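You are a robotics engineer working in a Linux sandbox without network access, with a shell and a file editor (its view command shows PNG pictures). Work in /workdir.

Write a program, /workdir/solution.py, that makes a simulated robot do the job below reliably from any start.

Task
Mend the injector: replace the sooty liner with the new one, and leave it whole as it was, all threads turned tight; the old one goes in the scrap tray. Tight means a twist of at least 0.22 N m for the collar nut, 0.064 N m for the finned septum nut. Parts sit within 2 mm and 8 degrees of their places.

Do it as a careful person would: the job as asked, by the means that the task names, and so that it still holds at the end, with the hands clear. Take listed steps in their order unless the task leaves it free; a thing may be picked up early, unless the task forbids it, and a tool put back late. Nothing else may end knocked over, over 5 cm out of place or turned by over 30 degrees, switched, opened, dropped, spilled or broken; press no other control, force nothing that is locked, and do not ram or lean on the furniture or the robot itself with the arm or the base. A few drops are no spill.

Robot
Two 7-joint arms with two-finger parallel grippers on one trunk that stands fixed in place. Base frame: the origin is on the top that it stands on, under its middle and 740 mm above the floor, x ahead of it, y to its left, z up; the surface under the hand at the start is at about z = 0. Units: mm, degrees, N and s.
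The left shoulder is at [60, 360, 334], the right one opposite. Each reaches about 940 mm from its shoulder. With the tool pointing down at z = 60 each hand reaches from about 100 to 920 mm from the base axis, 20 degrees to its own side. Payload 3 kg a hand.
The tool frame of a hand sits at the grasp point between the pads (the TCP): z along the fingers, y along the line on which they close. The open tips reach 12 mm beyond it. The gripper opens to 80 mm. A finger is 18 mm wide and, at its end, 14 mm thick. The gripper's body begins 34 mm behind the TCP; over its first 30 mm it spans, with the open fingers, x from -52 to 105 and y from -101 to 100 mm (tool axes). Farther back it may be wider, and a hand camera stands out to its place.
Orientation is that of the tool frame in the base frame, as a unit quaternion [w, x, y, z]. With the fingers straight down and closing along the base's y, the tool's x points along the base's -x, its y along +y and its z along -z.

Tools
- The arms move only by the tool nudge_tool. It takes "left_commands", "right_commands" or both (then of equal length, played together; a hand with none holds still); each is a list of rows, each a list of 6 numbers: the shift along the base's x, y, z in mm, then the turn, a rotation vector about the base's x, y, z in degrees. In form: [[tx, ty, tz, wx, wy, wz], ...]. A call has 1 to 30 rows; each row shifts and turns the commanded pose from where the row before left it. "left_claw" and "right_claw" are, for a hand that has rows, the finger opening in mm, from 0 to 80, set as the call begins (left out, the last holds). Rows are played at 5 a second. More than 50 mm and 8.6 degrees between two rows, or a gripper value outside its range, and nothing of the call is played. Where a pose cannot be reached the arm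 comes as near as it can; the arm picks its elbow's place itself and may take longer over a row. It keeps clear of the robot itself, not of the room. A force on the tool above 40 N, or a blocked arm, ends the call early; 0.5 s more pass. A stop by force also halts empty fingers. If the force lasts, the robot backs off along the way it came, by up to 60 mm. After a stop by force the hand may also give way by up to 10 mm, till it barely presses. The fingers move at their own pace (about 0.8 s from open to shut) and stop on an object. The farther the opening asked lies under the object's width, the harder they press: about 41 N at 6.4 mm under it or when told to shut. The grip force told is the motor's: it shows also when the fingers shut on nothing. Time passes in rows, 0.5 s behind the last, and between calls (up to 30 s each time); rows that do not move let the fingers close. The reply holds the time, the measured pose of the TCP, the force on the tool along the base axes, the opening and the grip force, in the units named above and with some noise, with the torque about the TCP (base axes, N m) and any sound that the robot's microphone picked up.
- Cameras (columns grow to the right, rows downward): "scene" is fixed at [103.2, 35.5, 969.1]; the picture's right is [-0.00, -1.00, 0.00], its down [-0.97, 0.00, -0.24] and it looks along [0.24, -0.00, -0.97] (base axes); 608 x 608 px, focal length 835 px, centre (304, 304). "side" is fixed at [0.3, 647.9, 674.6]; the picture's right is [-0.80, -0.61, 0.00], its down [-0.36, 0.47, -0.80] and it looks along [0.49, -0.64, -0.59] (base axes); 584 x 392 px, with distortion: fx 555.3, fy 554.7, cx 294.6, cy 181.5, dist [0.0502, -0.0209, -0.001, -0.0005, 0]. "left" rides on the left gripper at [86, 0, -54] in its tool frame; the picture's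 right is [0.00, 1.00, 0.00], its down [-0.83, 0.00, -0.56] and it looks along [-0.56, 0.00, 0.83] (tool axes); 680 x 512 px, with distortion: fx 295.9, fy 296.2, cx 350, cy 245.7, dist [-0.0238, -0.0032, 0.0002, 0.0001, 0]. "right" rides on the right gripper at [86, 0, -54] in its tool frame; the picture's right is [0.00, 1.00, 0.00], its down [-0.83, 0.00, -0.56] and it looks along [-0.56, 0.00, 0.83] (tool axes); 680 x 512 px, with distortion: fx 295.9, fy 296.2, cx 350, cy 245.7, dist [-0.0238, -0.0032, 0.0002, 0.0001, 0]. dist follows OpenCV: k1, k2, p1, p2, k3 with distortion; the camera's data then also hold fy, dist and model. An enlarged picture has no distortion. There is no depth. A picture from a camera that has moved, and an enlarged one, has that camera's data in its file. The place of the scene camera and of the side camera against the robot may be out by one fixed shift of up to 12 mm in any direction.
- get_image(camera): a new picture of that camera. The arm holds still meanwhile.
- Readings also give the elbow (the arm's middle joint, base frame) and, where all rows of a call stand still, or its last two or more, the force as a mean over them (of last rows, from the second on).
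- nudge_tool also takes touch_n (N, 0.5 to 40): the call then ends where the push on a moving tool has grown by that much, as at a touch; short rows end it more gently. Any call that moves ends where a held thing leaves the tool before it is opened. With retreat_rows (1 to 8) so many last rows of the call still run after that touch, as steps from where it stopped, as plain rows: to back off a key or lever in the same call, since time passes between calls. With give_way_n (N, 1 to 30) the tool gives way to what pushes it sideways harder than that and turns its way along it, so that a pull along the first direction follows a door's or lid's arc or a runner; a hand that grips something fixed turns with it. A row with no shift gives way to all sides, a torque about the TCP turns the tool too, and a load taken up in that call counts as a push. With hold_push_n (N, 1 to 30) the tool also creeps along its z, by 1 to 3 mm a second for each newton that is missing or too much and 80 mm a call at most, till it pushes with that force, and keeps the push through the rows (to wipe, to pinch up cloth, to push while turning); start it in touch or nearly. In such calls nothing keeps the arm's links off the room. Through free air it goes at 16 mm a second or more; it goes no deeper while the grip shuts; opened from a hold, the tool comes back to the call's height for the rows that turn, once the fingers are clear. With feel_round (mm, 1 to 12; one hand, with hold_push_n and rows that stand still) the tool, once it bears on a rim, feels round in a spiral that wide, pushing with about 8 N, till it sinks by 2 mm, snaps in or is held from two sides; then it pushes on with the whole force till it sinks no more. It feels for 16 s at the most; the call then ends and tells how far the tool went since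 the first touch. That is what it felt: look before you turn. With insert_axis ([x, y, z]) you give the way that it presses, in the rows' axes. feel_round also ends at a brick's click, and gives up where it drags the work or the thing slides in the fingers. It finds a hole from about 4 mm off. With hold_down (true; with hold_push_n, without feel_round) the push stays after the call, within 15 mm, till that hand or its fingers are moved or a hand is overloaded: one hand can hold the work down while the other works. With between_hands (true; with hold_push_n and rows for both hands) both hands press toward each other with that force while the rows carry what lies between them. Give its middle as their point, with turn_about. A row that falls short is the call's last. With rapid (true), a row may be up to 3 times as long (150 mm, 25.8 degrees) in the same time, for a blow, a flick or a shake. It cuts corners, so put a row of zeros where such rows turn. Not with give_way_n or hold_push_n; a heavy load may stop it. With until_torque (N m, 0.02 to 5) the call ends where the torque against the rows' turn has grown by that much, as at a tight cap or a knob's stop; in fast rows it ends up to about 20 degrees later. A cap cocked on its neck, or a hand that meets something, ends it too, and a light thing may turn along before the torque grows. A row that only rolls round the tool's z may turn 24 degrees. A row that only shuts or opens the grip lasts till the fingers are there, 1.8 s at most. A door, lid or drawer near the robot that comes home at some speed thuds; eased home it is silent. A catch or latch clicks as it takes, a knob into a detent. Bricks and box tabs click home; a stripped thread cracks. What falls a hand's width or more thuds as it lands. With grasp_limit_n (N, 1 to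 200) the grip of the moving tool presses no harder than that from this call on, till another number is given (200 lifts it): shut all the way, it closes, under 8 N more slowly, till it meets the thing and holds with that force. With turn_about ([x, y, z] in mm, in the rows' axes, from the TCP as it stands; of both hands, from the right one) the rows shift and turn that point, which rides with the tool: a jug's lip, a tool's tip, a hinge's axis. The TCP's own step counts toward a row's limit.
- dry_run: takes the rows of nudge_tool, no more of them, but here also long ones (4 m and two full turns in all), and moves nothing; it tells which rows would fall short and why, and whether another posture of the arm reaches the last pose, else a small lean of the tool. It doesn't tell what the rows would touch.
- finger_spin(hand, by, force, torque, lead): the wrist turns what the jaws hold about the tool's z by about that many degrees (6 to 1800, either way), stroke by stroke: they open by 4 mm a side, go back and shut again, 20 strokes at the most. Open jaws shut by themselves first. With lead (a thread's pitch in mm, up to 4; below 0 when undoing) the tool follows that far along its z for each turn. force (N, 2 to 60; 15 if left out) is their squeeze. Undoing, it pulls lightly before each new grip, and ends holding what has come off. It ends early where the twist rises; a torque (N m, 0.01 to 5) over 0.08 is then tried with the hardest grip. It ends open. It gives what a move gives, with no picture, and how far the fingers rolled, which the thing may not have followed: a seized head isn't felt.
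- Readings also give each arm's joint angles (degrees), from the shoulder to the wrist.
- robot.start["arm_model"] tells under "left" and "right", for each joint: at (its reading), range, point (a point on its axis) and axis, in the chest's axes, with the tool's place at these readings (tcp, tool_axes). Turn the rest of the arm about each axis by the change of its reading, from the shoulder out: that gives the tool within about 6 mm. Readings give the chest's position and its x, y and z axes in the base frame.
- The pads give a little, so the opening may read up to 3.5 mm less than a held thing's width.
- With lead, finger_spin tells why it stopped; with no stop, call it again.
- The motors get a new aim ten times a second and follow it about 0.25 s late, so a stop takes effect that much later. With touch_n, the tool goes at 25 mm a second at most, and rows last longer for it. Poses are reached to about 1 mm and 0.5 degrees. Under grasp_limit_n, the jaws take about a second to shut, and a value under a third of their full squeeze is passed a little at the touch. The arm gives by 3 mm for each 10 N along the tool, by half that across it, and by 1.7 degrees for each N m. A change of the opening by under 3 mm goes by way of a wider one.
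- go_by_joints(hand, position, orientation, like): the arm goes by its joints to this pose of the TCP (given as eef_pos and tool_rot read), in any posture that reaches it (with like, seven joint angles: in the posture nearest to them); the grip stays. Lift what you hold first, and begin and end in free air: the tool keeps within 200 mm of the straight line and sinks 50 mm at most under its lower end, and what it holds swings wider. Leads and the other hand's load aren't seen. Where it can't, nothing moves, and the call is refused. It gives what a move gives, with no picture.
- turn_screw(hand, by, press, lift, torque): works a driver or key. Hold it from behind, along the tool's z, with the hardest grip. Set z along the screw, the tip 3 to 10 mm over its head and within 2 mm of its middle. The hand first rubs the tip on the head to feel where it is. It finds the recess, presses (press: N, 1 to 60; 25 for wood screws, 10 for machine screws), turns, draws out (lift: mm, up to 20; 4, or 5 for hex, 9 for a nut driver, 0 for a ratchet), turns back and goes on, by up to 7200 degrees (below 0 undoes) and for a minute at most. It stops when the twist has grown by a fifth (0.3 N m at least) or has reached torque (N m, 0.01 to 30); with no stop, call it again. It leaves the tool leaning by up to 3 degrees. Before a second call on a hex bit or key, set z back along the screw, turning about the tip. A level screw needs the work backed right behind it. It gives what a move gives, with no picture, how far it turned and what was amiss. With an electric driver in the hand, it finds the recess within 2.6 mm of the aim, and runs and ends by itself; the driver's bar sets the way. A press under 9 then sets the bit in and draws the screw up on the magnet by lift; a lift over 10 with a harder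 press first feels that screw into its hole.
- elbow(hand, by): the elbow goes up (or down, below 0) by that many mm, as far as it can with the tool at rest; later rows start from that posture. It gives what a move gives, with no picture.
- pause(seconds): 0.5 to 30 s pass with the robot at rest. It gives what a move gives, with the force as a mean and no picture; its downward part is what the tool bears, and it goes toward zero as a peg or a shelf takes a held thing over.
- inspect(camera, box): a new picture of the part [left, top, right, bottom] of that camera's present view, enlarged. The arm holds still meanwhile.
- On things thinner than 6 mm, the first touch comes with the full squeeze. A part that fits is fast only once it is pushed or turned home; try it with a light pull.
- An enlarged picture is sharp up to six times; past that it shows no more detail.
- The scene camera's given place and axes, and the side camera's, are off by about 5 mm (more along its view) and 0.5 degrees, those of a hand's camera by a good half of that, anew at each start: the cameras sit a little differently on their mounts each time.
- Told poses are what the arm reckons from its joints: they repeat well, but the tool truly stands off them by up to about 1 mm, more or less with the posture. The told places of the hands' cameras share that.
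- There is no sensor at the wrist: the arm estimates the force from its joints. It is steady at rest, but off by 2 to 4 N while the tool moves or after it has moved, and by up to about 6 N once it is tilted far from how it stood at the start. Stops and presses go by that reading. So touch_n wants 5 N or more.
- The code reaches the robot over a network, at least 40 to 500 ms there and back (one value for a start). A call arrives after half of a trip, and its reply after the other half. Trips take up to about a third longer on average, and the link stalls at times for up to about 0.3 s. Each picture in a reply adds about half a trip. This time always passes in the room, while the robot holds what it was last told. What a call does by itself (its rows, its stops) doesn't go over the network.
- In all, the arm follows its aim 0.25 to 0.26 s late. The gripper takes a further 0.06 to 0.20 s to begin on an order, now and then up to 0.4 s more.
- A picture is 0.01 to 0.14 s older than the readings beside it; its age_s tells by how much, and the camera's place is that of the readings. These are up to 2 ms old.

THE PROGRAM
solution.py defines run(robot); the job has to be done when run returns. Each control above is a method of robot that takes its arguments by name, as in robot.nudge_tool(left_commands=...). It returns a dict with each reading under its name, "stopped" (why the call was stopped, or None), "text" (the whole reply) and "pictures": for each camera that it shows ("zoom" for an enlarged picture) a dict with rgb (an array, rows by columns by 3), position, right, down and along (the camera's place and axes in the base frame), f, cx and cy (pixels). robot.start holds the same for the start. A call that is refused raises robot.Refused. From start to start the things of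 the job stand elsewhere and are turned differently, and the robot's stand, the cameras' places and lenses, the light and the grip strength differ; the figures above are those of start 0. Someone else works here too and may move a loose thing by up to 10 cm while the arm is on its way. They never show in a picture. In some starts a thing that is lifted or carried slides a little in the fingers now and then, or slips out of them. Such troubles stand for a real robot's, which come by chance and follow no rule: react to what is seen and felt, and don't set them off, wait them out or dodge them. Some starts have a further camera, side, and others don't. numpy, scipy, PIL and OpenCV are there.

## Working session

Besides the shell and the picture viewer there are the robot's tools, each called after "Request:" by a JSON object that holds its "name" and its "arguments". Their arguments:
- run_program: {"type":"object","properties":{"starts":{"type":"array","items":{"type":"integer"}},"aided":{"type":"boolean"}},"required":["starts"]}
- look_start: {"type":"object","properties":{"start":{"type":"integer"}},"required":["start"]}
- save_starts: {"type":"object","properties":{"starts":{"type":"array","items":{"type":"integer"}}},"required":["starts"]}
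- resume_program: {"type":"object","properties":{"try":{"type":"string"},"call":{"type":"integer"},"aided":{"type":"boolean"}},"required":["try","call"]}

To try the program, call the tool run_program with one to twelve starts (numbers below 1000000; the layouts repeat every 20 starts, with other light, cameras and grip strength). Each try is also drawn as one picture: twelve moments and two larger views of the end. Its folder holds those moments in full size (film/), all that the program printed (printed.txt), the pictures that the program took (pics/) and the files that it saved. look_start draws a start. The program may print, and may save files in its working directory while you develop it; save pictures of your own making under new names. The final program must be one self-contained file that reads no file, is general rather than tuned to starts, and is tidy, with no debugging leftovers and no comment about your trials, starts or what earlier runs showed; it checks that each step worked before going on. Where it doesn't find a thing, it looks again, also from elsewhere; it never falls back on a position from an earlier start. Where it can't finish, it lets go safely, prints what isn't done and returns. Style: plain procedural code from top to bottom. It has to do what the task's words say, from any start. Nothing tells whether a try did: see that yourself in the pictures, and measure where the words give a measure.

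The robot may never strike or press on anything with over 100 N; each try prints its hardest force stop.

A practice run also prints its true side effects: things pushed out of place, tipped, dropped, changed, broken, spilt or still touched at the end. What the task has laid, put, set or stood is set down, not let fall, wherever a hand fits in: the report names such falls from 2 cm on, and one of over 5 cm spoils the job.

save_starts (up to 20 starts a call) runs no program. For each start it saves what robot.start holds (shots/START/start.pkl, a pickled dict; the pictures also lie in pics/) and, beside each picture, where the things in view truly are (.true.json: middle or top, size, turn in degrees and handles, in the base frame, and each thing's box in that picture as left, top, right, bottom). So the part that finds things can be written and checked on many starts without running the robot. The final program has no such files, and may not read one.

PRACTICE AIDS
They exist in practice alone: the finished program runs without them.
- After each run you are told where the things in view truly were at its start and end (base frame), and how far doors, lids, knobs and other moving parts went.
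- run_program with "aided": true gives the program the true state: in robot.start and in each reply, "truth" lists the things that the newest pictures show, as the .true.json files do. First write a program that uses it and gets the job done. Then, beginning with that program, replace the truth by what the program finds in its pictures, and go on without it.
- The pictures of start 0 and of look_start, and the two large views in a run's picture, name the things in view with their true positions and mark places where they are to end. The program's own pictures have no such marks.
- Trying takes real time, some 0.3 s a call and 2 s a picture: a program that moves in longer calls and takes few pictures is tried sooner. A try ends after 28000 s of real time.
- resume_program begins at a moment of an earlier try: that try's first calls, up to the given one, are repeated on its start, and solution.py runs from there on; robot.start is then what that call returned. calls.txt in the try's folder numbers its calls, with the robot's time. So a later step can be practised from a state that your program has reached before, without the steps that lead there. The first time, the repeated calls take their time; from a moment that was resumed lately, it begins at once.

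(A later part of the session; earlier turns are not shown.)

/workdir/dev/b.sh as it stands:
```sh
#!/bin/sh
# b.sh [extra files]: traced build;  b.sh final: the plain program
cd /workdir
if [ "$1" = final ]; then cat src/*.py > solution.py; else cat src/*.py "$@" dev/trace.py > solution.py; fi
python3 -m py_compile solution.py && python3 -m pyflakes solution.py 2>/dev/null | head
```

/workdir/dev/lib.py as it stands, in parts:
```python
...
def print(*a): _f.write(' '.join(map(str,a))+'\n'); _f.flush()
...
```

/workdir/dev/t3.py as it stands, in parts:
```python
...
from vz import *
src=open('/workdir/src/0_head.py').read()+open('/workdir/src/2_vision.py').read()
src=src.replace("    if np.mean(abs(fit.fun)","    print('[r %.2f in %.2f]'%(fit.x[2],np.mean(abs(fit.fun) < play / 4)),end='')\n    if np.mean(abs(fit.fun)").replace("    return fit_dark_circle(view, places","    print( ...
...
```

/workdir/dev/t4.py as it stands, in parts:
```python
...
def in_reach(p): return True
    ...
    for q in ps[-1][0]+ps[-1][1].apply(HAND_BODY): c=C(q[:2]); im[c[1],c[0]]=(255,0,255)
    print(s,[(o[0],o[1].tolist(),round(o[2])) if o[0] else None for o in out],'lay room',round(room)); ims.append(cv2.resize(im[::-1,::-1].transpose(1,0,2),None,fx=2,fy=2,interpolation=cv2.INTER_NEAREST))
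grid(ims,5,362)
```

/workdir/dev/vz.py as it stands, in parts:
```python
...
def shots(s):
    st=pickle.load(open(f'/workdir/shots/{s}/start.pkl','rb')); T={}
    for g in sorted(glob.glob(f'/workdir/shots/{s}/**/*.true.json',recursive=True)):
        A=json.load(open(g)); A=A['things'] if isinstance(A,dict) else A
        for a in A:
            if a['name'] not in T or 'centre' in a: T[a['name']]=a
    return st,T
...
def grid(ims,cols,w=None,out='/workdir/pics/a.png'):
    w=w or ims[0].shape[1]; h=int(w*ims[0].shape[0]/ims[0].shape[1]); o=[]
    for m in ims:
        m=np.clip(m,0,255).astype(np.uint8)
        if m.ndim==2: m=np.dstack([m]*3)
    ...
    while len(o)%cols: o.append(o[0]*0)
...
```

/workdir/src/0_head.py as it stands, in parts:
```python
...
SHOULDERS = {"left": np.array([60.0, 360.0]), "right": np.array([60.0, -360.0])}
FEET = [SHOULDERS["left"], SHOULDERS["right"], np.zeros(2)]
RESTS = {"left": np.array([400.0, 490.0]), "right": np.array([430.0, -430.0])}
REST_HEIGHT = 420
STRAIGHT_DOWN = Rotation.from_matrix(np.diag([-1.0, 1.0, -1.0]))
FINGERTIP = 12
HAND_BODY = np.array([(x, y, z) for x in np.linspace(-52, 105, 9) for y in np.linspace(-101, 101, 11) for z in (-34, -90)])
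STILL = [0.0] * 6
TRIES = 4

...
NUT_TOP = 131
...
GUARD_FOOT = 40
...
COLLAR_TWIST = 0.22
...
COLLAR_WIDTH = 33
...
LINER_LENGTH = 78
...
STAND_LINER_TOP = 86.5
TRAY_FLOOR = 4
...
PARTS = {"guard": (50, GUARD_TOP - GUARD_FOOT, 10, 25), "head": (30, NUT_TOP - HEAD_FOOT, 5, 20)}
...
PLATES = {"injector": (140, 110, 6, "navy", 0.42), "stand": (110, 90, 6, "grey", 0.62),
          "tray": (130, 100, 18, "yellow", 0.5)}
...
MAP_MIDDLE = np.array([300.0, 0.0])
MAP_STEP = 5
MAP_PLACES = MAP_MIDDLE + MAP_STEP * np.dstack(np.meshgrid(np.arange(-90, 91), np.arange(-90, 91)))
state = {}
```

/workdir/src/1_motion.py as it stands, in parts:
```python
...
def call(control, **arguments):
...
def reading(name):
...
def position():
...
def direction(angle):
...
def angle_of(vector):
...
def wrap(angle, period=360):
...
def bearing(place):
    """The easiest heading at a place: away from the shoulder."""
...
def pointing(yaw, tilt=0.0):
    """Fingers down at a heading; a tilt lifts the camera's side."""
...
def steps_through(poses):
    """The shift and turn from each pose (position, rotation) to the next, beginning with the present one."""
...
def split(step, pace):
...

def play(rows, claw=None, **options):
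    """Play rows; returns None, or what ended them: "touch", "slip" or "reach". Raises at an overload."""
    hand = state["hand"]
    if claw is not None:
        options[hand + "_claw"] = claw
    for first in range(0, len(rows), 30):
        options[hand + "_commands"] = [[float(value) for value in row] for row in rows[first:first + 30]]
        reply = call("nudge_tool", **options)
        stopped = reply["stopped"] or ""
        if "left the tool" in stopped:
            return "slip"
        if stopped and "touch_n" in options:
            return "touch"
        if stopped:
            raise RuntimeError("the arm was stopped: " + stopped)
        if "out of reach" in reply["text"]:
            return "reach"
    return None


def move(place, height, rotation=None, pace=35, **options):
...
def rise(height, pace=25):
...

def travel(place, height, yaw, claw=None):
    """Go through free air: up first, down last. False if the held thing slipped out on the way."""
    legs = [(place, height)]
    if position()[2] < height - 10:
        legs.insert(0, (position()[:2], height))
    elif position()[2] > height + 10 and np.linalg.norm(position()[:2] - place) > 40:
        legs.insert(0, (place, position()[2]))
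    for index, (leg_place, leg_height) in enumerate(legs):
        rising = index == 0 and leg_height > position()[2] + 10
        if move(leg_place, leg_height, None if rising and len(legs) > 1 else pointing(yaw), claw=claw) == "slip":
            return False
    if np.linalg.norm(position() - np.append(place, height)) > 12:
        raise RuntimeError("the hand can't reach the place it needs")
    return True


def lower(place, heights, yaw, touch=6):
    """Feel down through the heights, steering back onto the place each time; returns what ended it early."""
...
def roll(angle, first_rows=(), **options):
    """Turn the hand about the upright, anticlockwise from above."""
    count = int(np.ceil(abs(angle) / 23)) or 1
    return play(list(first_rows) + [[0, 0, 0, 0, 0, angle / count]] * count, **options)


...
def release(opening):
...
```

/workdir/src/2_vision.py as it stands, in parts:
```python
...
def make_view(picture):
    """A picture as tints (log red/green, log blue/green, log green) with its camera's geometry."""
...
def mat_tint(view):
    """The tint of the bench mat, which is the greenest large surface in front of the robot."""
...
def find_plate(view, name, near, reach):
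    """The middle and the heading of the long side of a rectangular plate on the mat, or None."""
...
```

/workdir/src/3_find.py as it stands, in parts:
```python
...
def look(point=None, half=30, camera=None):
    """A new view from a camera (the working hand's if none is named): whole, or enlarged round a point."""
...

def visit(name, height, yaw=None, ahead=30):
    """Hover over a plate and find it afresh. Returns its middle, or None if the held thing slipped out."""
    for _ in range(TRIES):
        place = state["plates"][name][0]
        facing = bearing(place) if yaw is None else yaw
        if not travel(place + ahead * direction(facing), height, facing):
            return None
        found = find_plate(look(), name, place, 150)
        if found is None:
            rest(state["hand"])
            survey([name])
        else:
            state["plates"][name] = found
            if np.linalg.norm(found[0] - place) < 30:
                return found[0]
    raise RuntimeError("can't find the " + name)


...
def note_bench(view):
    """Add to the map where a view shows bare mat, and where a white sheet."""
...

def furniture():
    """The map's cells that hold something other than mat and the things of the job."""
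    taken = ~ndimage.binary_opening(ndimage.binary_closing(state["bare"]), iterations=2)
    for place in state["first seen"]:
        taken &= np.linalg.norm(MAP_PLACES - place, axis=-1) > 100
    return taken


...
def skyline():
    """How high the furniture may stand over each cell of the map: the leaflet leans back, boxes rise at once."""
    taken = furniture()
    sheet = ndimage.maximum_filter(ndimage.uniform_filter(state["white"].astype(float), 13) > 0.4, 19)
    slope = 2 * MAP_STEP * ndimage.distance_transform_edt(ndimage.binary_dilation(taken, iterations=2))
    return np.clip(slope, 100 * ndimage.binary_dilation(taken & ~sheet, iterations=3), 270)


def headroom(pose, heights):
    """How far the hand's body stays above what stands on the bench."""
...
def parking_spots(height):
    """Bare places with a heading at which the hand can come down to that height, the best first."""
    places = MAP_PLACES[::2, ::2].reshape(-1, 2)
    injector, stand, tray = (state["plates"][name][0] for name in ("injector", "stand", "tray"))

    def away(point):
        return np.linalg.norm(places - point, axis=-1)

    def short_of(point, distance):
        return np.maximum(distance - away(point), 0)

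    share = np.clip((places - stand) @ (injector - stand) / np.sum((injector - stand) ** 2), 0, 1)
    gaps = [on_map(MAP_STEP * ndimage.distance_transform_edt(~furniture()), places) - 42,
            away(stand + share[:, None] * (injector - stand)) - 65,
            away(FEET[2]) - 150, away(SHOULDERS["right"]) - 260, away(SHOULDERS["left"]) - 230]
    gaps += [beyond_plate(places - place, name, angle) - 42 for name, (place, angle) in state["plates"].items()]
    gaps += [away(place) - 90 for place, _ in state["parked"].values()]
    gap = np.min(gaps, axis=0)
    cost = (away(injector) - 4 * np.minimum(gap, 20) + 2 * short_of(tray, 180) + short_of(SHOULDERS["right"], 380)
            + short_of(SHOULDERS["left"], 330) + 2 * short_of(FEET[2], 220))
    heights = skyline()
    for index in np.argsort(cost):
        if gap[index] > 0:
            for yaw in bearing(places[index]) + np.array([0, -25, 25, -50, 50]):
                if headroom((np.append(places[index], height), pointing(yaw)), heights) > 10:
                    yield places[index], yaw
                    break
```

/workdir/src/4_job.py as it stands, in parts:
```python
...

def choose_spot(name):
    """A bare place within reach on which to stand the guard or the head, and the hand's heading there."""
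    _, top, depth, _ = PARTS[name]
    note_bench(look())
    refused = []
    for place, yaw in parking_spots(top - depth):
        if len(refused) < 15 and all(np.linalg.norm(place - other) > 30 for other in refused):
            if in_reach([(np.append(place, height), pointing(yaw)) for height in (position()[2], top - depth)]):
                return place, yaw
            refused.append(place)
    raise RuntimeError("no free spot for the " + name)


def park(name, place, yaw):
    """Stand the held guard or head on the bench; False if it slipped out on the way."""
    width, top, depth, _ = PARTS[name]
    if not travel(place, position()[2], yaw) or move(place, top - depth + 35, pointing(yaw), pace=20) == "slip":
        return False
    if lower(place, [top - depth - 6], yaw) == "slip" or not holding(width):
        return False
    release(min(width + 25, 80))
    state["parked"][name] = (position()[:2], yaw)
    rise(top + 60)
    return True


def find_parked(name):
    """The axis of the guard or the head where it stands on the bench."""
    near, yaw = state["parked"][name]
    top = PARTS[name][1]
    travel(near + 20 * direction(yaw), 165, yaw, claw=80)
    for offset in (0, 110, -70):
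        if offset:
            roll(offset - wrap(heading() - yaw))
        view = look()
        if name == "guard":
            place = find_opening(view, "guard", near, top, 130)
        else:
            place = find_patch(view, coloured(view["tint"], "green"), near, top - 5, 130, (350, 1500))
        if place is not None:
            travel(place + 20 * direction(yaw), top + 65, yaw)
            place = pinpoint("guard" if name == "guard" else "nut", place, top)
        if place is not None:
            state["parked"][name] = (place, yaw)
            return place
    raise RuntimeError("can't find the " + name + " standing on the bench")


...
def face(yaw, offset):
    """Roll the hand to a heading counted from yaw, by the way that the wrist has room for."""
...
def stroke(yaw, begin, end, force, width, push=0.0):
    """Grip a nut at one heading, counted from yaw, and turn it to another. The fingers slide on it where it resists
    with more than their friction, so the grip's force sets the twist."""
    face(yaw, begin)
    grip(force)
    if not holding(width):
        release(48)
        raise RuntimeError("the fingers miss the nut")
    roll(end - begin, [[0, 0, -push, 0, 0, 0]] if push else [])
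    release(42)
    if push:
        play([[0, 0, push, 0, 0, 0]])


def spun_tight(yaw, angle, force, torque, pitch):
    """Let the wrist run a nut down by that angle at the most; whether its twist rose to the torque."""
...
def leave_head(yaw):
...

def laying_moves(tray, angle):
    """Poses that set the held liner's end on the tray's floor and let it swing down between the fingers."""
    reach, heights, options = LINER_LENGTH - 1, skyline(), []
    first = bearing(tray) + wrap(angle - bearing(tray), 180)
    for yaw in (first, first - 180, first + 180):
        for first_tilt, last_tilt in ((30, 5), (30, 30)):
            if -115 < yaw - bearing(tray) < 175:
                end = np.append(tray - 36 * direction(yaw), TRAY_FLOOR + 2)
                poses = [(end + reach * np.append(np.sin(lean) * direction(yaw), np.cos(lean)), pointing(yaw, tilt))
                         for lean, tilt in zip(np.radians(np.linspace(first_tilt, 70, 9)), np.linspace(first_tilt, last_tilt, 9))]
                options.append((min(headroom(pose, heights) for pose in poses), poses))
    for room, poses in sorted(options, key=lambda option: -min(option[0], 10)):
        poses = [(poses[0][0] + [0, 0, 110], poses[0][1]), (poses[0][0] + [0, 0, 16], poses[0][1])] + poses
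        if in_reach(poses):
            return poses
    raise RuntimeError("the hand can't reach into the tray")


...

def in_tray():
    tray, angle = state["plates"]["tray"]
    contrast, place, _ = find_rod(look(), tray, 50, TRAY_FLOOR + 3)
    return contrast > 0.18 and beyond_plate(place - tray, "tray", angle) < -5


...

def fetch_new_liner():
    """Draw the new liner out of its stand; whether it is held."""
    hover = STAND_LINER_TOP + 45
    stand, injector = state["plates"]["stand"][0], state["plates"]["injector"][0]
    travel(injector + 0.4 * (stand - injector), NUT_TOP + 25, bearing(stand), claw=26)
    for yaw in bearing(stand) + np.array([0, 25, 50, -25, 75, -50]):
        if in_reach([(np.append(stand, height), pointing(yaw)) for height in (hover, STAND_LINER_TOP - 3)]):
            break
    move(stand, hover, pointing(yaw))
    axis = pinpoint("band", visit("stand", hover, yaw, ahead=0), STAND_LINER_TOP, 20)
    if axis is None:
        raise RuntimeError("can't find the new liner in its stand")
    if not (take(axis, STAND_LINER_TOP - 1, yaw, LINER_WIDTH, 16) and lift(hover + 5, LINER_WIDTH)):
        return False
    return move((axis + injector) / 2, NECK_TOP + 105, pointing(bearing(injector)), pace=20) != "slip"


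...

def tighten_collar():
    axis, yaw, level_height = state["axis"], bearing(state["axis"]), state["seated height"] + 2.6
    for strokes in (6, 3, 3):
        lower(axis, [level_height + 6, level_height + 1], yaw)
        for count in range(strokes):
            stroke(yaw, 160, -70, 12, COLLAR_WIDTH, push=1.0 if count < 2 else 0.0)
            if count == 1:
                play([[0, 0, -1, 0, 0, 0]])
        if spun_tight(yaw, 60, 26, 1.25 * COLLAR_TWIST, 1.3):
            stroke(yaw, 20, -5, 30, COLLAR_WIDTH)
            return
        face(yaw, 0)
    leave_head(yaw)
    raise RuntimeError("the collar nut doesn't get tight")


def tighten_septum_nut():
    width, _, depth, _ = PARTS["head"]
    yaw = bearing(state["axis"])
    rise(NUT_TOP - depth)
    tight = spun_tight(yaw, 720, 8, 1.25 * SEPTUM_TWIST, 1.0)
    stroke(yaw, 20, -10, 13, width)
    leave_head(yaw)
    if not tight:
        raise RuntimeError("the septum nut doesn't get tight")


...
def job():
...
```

```bash
cd /workdir && cp -r src src_v1 && python3 - <<'E'
import re
def sub(f,a,b,n=1):
    s=open(f).read(); assert s.count(a)>=1,(f,a); open(f,'w').write(s.replace(a,b,n))
H,M,V,F,J=['src/'+x for x in('0_head.py','1_motion.py','2_vision.py','3_find.py','4_job.py')]
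sub(H,'FINGERTIP = 12\n','FINGERTIP = 12\nSHOULDER_HEIGHT = 334\nWRIST = 210\n')
# motion
sub(M,'''def play(rows, claw=None, **options):
    """Play rows; returns None, or what ended them: "touch", "slip" or "reach". Raises at an overload."""''','''def play(rows, claw=None, may_jam=False, **options):
    """Play rows; returns None, or what ended them: "touch", "slip" or "reach". Raises at an unforeseen overload."""''')
sub(M,'if stopped and "touch_n" in options:','if stopped and (may_jam or "touch_n" in options):')
sub(M,'def travel(place, height, yaw, claw=None):','def travel(place, height, yaw, claw=None, tilt=0):')
sub(M,'else pointing(yaw), claw=claw) == "slip"','else pointing(yaw, tilt), claw=claw) == "slip"')
sub(M,'''    return play(list(first_rows) + [[0, 0, 0, 0, 0, angle / count]] * count, **options)''','''    return play(list(first_rows) + [[0, 0, 0, 0, 0, angle / count]] * count, **options)''')
s=open(M).read()
s+='''

def swing_left_shoulder():
    """Turn the resting left arm's shoulder so that the right hand can pass close in front of it."""
    worker, state["hand"] = state["hand"], "left"
    place = RESTS["left"] + [140, 10]
    move(place, REST_HEIGHT, pointing(bearing(place)))
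    joints = np.array(reading("joint angles"))
    joints[[0, 2]] += np.array([1, -1]) * (45 - joints[0])
    call("go_by_joints", hand="left", position=reading("eef_pos"), orientation=reading("tool_rot"), like=joints.tolist())
    state["hand"] = worker
'''
open(M,'w').write(s)
# find
sub(F,'def visit(name, height, yaw=None, ahead=30):','def visit(name, height, yaw=None, ahead=30, tilt=0):')
sub(F,'if not travel(place + ahead * direction(facing), height, facing):','if not travel(place + ahead * direction(facing), height, facing, tilt=tilt):')
sub(F,'''    slope = 2 * MAP_STEP * ndimage.distance_transform_edt(ndimage.binary_dilation(taken, iterations=2))
    return np.clip(slope, 100 * ndimage.binary_dilation(taken & ~sheet, iterations=3), 270)
''','''    leaning = 2 * MAP_STEP * np.cumsum(taken & sheet, axis=1)
    upright = 100 + MAP_STEP * ndimage.distance_transform_edt(taken)
    return ndimage.maximum_filter(np.minimum(np.where(sheet, leaning, upright) * taken, 270), (11, 5))
''')
sub(F,'away(SHOULDERS["right"]) - 260','away(SHOULDERS["right"]) - 310')
# job
sub(J,'''    roll(end - begin, [[0, 0, -push, 0, 0, 0]] if push else [])
''','''    roll(end - begin, [[0, 0, -push, 0, 0, 0]] if push else [], may_jam=True)
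''')
s=open(J).read()
a=s.index('def laying_moves'); b=s.index('def in_tray')
s=s[:a]+'''def wrist_room(pose):
    """How far the wrist is from its shoulder; the arm can't fold up beyond a point."""
    return np.linalg.norm(pose[0] - pose[1].apply([0, 0, WRIST]) - np.append(SHOULDERS[state["hand"]], SHOULDER_HEIGHT))


def laying_moves(tray, angle):
    """Poses that set the held liner's end on the tray's floor and let it swing down between the fingers."""
    heights, options = skyline(), []
    for askew in (0, 20, -20, 40, -40, 180, 160, -160):
        yaw = bearing(tray) + wrap(angle - bearing(tray), 180) + askew
        yaw = bearing(tray) + 30 + wrap(yaw - bearing(tray) - 30)
        if not -115 < yaw - bearing(tray) < 175:
            continue
        end = np.append(tray - 36 * direction(yaw), TRAY_FLOOR + 2)
        for first_tilt, last_tilt in ((30, 5), (30, 30), (40, 40)):
            leans, tilts = np.radians(np.linspace(first_tilt, 66, 9)), np.linspace(first_tilt, last_tilt, 9)
            poses = [(end + (LINER_LENGTH - 1) * np.append(np.sin(lean) * direction(yaw), np.cos(lean)), pointing(yaw, tilt))
                     for lean, tilt in zip(leans, tilts)]
            poses = [(poses[0][0] + [0, 0, above], poses[0][1]) for above in (110, 16)] + poses
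            room = min(min(headroom(pose, heights) - 10, wrist_room(pose) - 315, 0) for pose in poses)
            options.append((room, poses))
    for _, poses in sorted(options, key=lambda option: -option[0])[:8]:
        if in_reach(poses):
            return poses
    raise RuntimeError("the hand can't reach into the tray")


def lay_in_tray():
    """Lay the held liner down in the tray; False if it slipped out before."""
    if visit("tray", position()[2], ahead=40, tilt=30) is None:
        return False
    poses = laying_moves(*state["plates"]["tray"])
    for point, rotation in poses[:2]:
        if move(point[:2], point[2], rotation, pace=25) == "slip":
            return False
    play([row for step in steps_through(poses[2:]) for row in split(step, 5)], grasp_limit_n=4, touch_n=15)
    release(18)
    rise(position()[2] + 20)
    move(poses[0][0][:2], poses[0][0][2], poses[0][1])
    return True


'''+s[b:]
a=s.index('def fetch_new_liner'); b=s.index('    move(stand, hover, pointing(yaw))')
s=s[:a]+'''def heading_at_stand(stand, hover):
    """A heading at which the hand gets to the liner in its stand, or None."""
    for yaw in bearing(stand) + np.array([0, 25, 50, -25, 75, -50]):
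        if in_reach([(np.append(stand, height), pointing(yaw)) for height in (hover + 8, STAND_LINER_TOP - 3)]):
            return yaw
    return None


def fetch_new_liner():
    """Draw the new liner out of its stand; whether it is held."""
    hover = STAND_LINER_TOP + 45
    stand, injector = state["plates"]["stand"][0], state["plates"]["injector"][0]
    travel(injector + 0.4 * (stand - injector), NUT_TOP + 25, bearing(stand), claw=26)
    yaw = heading_at_stand(stand, hover)
    if yaw is None:
        swing_left_shoulder()
        yaw = heading_at_stand(stand, hover)
    if yaw is None:
        raise RuntimeError("the hand can't reach the new liner")
'''+s[b:]
a=s.index('def tighten_collar'); b=s.index('def tighten_septum_nut')
s=s[:a]+'''def tighten_collar():
    """Start the collar on its thread with light strokes, run it down to its seat, and give it a last firm twist."""
    axis, yaw, level_height = state["axis"], bearing(state["axis"]), state["seated height"] + 2.6
    for pushes in ((1, 1, 0, 0), (1.5,), (1.5,), ()):
        lower(axis, [level_height + 6, level_height + 0.5], yaw)
        for push in pushes:
            stroke(yaw, 160, -70, 12, COLLAR_WIDTH, push)
        if spun_tight(yaw, 540, 26, 1.25 * COLLAR_TWIST, 1.3):
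            stroke(yaw, 20, -5, 30, COLLAR_WIDTH)
            return
        face(yaw, 0)
    leave_head(yaw)
    raise RuntimeError("the collar nut doesn't get tight")


'''+s[b:]
open(J,'w').write(s)
E
sed -i 's/ps=laying_moves(\*state\[.plates.\]\[.tray.\]); room=min(headroom(p,skyline()) for p in ps)/ps=laying_moves(*state["plates"]["tray"]); room=min(headroom(p,skyline()) for p in ps); wr=min(wrist_room(p) for p in ps); e=ps[-1][1].apply([-1,0,0]); ex=(round(wr),round(wrap(angle_of(e)-state["plates"]["tray"][1],180)),round(wrap(angle_of(e)-bearing(state["plates"]["tray"][0]))),round(np.degrees(np.arcsin(-e[2]))))/; s/round(room))/round(room),ex)/' dev/t4.py && python3 dev/t4.py
```

```text
0 [(447, [280.0, 130.0], 16), (261, [470.0, -20.0], 15)] lay room 67 (393, 0, 66, 5)
1 [(373, [380.0, 50.0], 102), (98, [370.0, -60.0], 69)] lay room 57 (369, 0, 23, 5)
2 [(247, [390.0, 160.0], 33), (170, [410.0, 10.0], -3)] lay room 67 (371, 0, 28, 5)
3 [(264, [210.0, 70.0], 21), (90, [360.0, -80.0], 18)] lay room 16 (341, 0, 7, 5)
4 [(263, [240.0, -20.0], 37), (136, [430.0, 140.0], 3)] lay room 41 (347, 0, 47, 30)
5 [(403, [230.0, 30.0], 116), (136, [460.0, -210.0], -4)] lay room 16 (333, 0, 59, 5)
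6 [(73, [310.0, -60.0], 25), (2, [340.0, -210.0], 3)] lay room 30 (313, 40, 78, 40)
7 [(182, [210.0, 120.0], 23), (97, [220.0, 20.0], 92)] lay room 16 (407, 0, 51, 5)
8 [(388, [420.0, 130.0], 104), (247, [190.0, -20.0], 69)] lay room 67 (432, 0, 31, 5)
9 [(203, [200.0, 120.0], 24), (114, [220.0, -10.0], 65)] lay room 16 (429, 0, 48, 5)
10 [(187, [390.0, 210.0], 35), (161, [210.0, 30.0], 19)] lay room 67 (392, 0, 38, 5)
11 [(324, [370.0, -70.0], -7), (149, [380.0, 210.0], 36)] lay room -114 (366, -40, 32, 40)
12 [(141, [220.0, 0.0], 16), (11, [380.0, -180.0], 4)] lay room 16 (311, -40, 36, 5)
13 [(96, [310.0, -100.0], 96), None] lay room -1 (342, -20, 30, 40)
14 [(232, [320.0, -10.0], 103), (60, [220.0, -70.0], 61)] lay room 67 (333, 0, 63, 5)
15 [(150, [400.0, 70.0], 77), (25, [230.0, -40.0], 12)] lay room -177 (326, -20, 71, 40)
16 [(18, [230.0, 200.0], 73), (11, [240.0, -70.0], 8)] lay room -21 (390, -40, -24, 40)
17 [(262, [220.0, 120.0], 22), (165, [200.0, 10.0], 94)] lay room 16 (393, 0, 35, 5)
18 [(571, [340.0, 90.0], 108), (169, [310.0, -20.0], 54)] lay room 67 (387, 0, 72, 5)
19 [(429, [260.0, 50.0], 14), (107, [450.0, -110.0], 8)] lay room 16 (389, 0, 27, 5)
```

View /workdir/pics/a.png

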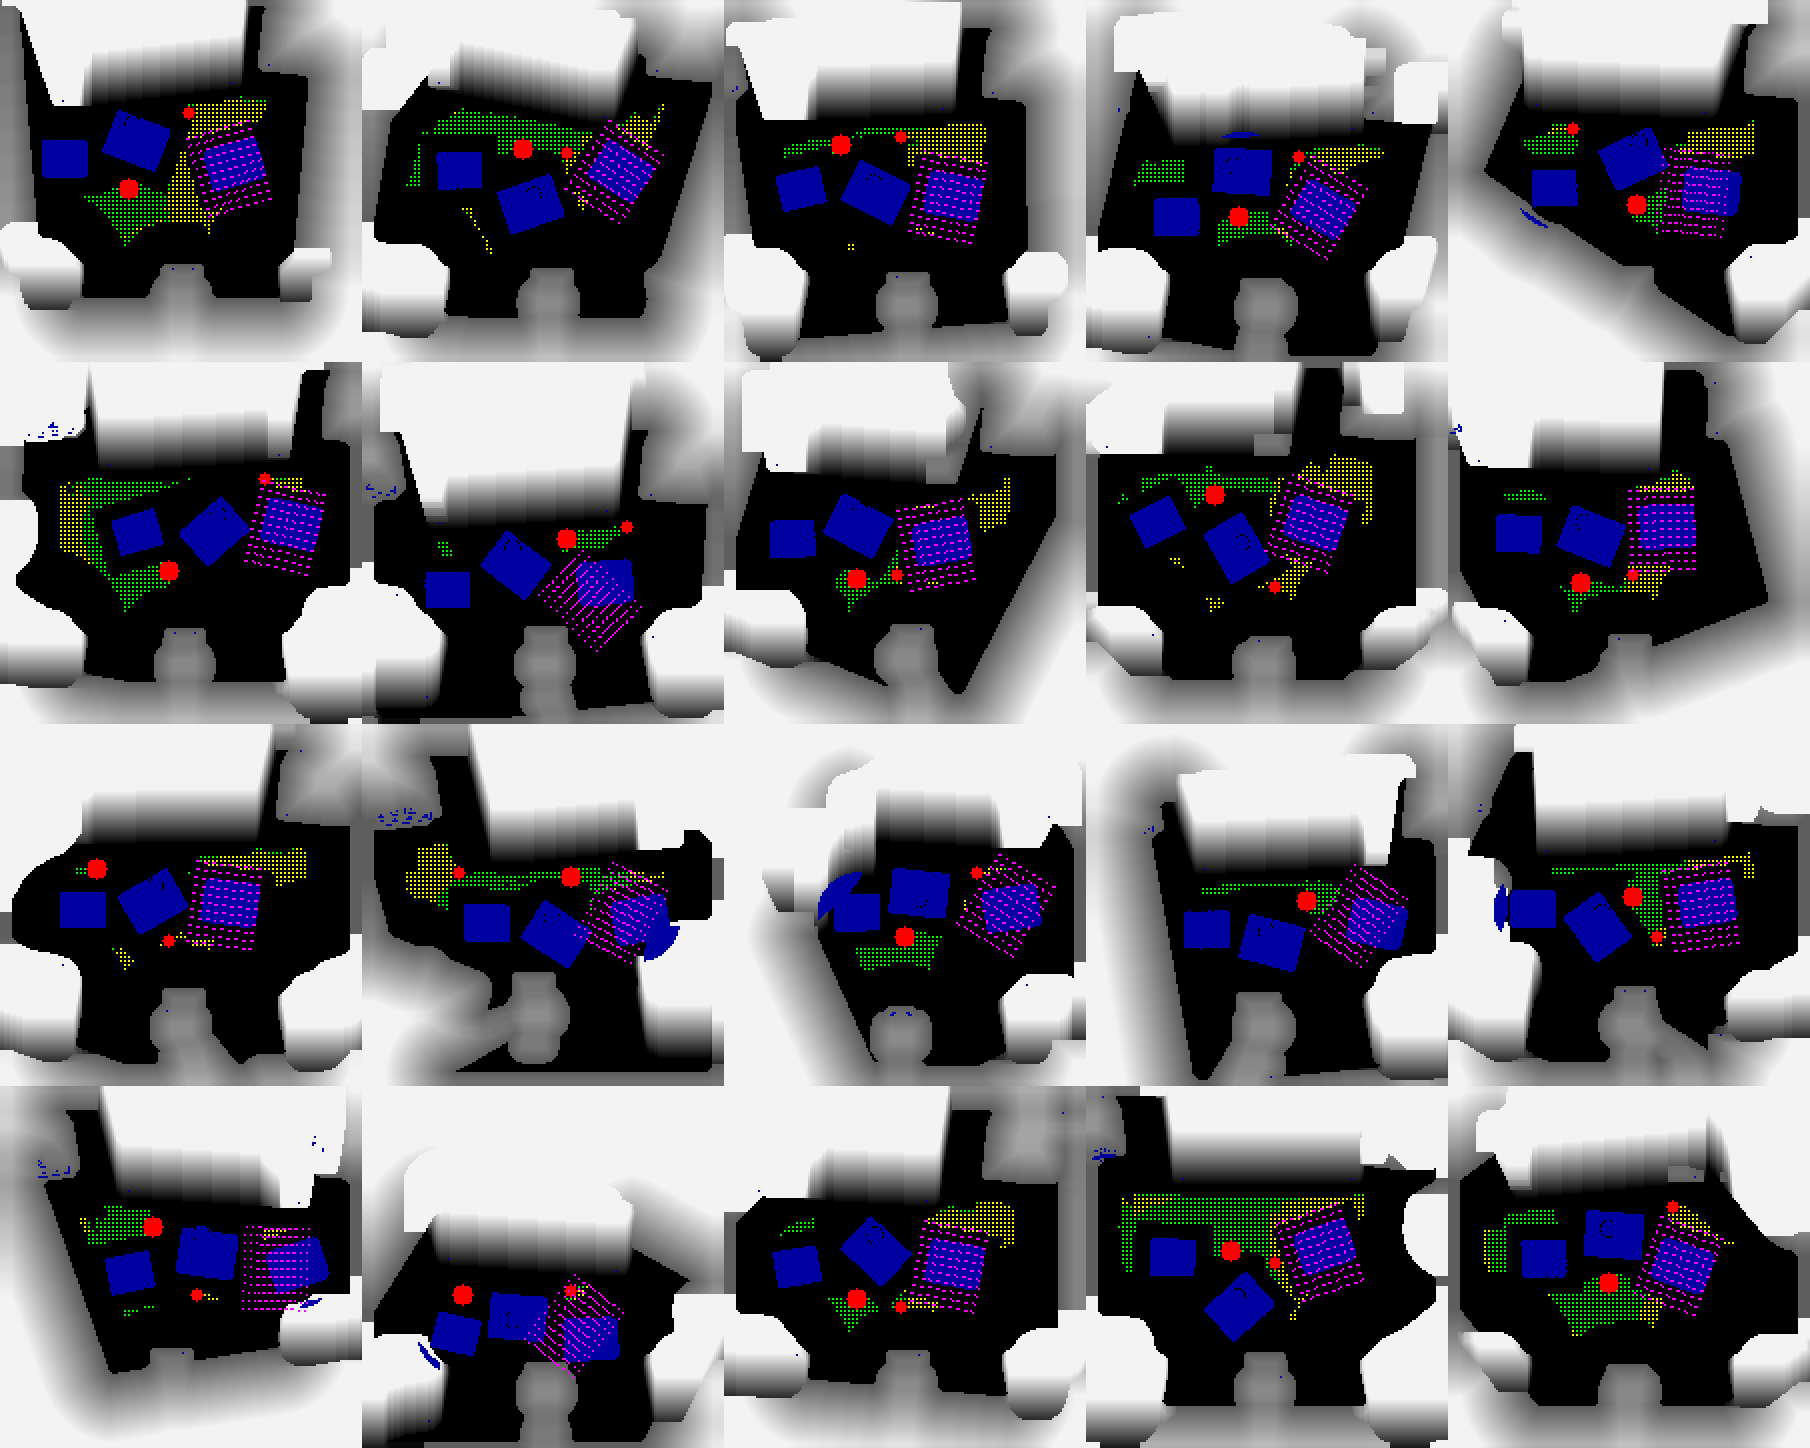

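```bash
cd /workdir && python3 - <<'E'
def sub(f,a,b,n=1):
    s=open(f).read(); assert s.count(a)>=1,(f,a); open(f,'w').write(s.replace(a,b,n))
H,M,V,F,J=['src/'+x for x in('0_head.py','1_motion.py','2_vision.py','3_find.py','4_job.py')]
s=open(F).read()
a=s.index('def furniture'); 
s=s[:a]+'''def distances(place):
    """How far each cell of the map is from a place."""
    return np.linalg.norm(MAP_PLACES - place, axis=-1)


def furniture():
    """The map's cells that hold something other than mat and the things of the job."""
    taken = ~ndimage.binary_opening(ndimage.binary_closing(state["bare"]), iterations=2)
    for place in state["first seen"]:
        taken &= distances(place) > 100
    return taken


def skyline(parked):
    """How high things may stand over each cell of the map: the leaflet leans back, boxes rise at once.
    The robot's own feet are left out, as the arm keeps clear of them by itself."""
    taken = furniture() & (np.min([distances(foot) for foot in FEET], axis=0) > 170)
    sheet = ndimage.maximum_filter(ndimage.uniform_filter(state["white"].astype(float), 13) > 0.4, 19)
    leaning = 2 * MAP_STEP * np.cumsum(taken & sheet, axis=1)
    upright = 100 + MAP_STEP * ndimage.distance_transform_edt(taken)
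    heights = ndimage.maximum_filter(np.minimum(np.where(sheet, leaning, upright) * taken, 270), (11, 5))
    injector = state["plates"]["injector"][0]
    posts = [(injector, 17, NUT_TOP), (injector, 35, GUARD_FOOT), (state["plates"]["stand"][0], 12, STAND_LINER_TOP)]
    posts += [(place, PARTS[name][0] / 2, PARTS[name][1]) for name, (place, _) in parked.items()]
    for place, radius, top in posts:
        heights = np.maximum(heights, top * (distances(place) < radius + 22))
    return heights


def headroom(pose, heights):
    """How far the hand's body stays above what stands on the bench."""
    points = pose[0] + pose[1].apply(HAND_BODY)
    cells = np.clip(np.rint((points[:, :2] - MAP_PLACES[0, 0]) / MAP_STEP), 0, len(heights) - 1).astype(int)
    return np.min(points[:, 2] - heights[cells[:, 1], cells[:, 0]])


def beyond_plate(offsets, name, angle):
    """How far points, given from a plate's middle, lie outside its outline."""
    length, width = PLATES[name][:2]
    return np.maximum(abs(offsets @ direction(angle)) - length / 2, abs(offsets @ direction(angle + 90)) - width / 2)


def parking_spots(name, parked, margin):
    """Bare places for the guard or the head, each with a heading that leaves the hand that margin; the best first."""
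    injector, stand, tray = (state["plates"][plate][0] for plate in ("injector", "stand", "tray"))
    share = np.clip((MAP_PLACES - stand) @ (injector - stand) / np.sum((injector - stand) ** 2), 0, 1)
    gaps = [MAP_STEP * ndimage.distance_transform_edt(~furniture()) - 42,
            distances(stand + share[..., None] * (injector - stand)) - 65,
            distances(FEET[2]) - 150, distances(SHOULDERS["right"]) - 290, distances(SHOULDERS["left"]) - 230]
    gaps += [beyond_plate(MAP_PLACES - place, plate, angle) - 42 for plate, (place, angle) in state["plates"].items()]
    gaps += [distances(place) - 90 for place, _ in parked.values()]
    gap = np.min(gaps, axis=0)
    cost = distances(injector) - 4 * np.minimum(gap, 20)
    for place, wanted, weight in ((tray, 180, 2), (SHOULDERS["right"], 380, 1), (SHOULDERS["left"], 330, 1), (FEET[2], 220, 2)):
        cost += weight * np.maximum(wanted - distances(place), 0)
    free = gap[::2, ::2] > 0
    heights, (_, top, depth, _) = skyline(parked), PARTS[name]
    for place in MAP_PLACES[::2, ::2][free][np.argsort(cost[::2, ::2][free])]:
        for yaw in bearing(place) + np.array([0, -25, 25, -50, 50, 75]):
            if headroom((np.append(place, top - depth), pointing(yaw)), heights) > margin:
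                yield place, yaw
                break
'''
s=s.replace('''        found = find_plate(look(), name, place, 150)
''','''        view = look()
        note_bench(view)
        found = find_plate(view, name, place, 150)
''')
open(F,'w').write(s)
s=open(J).read()
a=s.index('def choose_spot'); b=s.index('def park(')
s=s[:a]+'''def choose_spot(name):
    """A bare place within reach on which to stand the guard or the head, and the hand's heading there.
    The guard has to leave room for the head."""
    _, top, depth, _ = PARTS[name]
    for margin in (10, 2):
        refused = []
        for place, yaw in parking_spots(name, state["parked"], margin):
            if len(refused) < 15 and all(np.linalg.norm(place - other) > 30 for other in refused):
                room_left = name == "head" or next(parking_spots("head", {name: (place, yaw)}, margin), None) is not None
                nearer = place - 15 * direction(bearing(place))
                poses = [(np.append(nearer, NUT_TOP + 76), pointing(yaw)), (np.append(place, top - depth), pointing(yaw))]
                if room_left and in_reach(poses):
                    return place, yaw
                refused.append(place)
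    raise RuntimeError("no free spot for the " + name)


'''+s[b:]
s=s.replace("heights, options = skyline(), []",'heights, options = skyline(state["parked"]), []')
open(J,'w').write(s)
E
cat > dev/t4.py <<'E'
import sys,time; sys.path.insert(0,'/workdir/dev')
from vz import *
exec(''.join(open(f).read() for f in sorted(glob.glob('/workdir/src/*.py'))))
def in_reach(p): return True
ims=[]
def C(p): return tuple(map(int,((p-MAP_PLACES[0,0])/5)))
for s in range(20):
    st,T=shots(s); v=make_view(st['pictures']['scene']); v['tint']-=mat_tint(v)
    state.update({'hand':'right','parked':{},'plates':{n:find_plate(v,n,MAP_MIDDLE,450) for n in PLATES},"bare": np.zeros(MAP_PLACES.shape[:2], bool), "white": np.zeros(MAP_PLACES.shape[:2], bool)})
    note_bench(v); state['first seen']=[p for p,_ in state['plates'].values()]
    im=np.dstack([skyline({})*.9]*3).astype(np.uint8).copy(); im[~state['bare']&~furniture()]=(0,0,160)
    out=[]; t0=time.time()
    for n in PARTS:
        sp=list(parking_spots(n,state['parked'],10))
        for p,y in sp: c=C(p); im[c[1],c[0]]=(0,255,0) if n=='guard' else (255,255,0)
        b=choose_spot(n); out.append((len(sp),b[0].tolist(),round(b[1])))
        state['parked'][n]=b; cv2.circle(im,C(b[0]),PARTS[n][0]//10,(255,0,0),-1)
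    ps=laying_moves(*state["plates"]["tray"]); room=min(headroom(p,skyline(state['parked'])) for p in ps); wr=min(wrist_room(p) for p in ps); e=ps[-1][1].apply([-1,0,0]); ex=(round(wr),round(wrap(angle_of(e)-state["plates"]["tray"][1],180)),round(wrap(angle_of(e)-bearing(state["plates"]["tray"][0]))),round(np.degrees(np.arcsin(-e[2]))))
    for q in ps[-1][0]+ps[-1][1].apply(HAND_BODY): c=C(q[:2]); im[c[1],c[0]]=(255,0,255)
    print(s,out,'lay room',round(room),ex,round(time.time()-t0,1)); ims.append(cv2.resize(im[::-1,::-1].transpose(1,0,2),None,fx=2,fy=2,interpolation=cv2.INTER_NEAREST))
grid(ims,5,362)
E
python3 dev/t4.py
```

```text
0 [(582, [280.0, 130.0], 16), (402, [470.0, -20.0], 15)] lay room 67 (393, 0, 66, 5) 0.6
1 [(431, [380.0, 40.0], 101), (134, [370.0, -70.0], 68)] lay room 16 (369, 0, 23, 5) 0.7
2 [(309, [390.0, 160.0], 33), (227, [410.0, 10.0], -3)] lay room 67 (371, 0, 28, 5) 0.5
3 [(334, [210.0, 70.0], 21), (126, [360.0, -80.0], 18)] lay room 16 (341, 0, 7, 5) 0.6
4 [(373, [230.0, -20.0], 38), (144, [430.0, 140.0], 3)] lay room 41 (347, 0, 47, 30) 0.6
5 [(554, [230.0, 20.0], 41), (171, [190.0, -90.0], 39)] lay room 67 (333, 0, 59, 5) 0.7
6 [(140, [310.0, -60.0], 25), (48, [110.0, 130.0], 59)] lay room 30 (313, 40, 78, 40) 0.5
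7 [(331, [210.0, 120.0], 23), (175, [220.0, 20.0], 92)] lay room 16 (407, 0, 51, 5) 0.6
8 [(554, [420.0, 120.0], 103), (351, [190.0, -20.0], 69)] lay room 67 (432, 0, 31, 5) 0.7
9 [(327, [200.0, 120.0], 24), (164, [220.0, -10.0], 65)] lay room 16 (429, 0, 48, 5) 0.7
10 [(352, [390.0, 200.0], 34), (319, [200.0, 30.0], 45)] lay room 67 (392, 0, 38, 5) 0.4
11 [(415, [370.0, -70.0], -7), (204, [380.0, 210.0], 36)] lay room 30 (343, -20, 52, 40) 0.7
12 [(195, [220.0, 0.0], 16), (25, [210.0, -110.0], 59)] lay room 22 (324, 0, 76, 40) 0.4
13 [(141, [310.0, -100.0], 96), (23, [140.0, 130.0], 31)] lay room 30 (321, 0, 50, 40) 0.6
14 [(288, [320.0, -10.0], 103), (118, [180.0, -60.0], 68)] lay room 67 (333, 0, 63, 5) 0.5
15 [(363, [220.0, -10.0], 15), (83, [430.0, 80.0], 0)] lay room 30 (326, -20, 71, 40) 0.5
16 [(39, [230.0, 200.0], 73), (33, [240.0, -80.0], 7)] lay room 41 (323, 40, 56, 30) 0.3
17 [(422, [210.0, 110.0], 22), (234, [210.0, 0.0], 67)] lay room 16 (393, 0, 35, 5) 0.5
18 [(609, [340.0, 90.0], 108), (200, [310.0, -20.0], 54)] lay room 67 (387, 0, 72, 5) 0.6
19 [(532, [260.0, 50.0], 14), (190, [450.0, -110.0], 8)] lay room 16 (389, 0, 27, 5) 0.5
```

```bash
cd /workdir && dev/b.sh
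```

```text
(no output)
```

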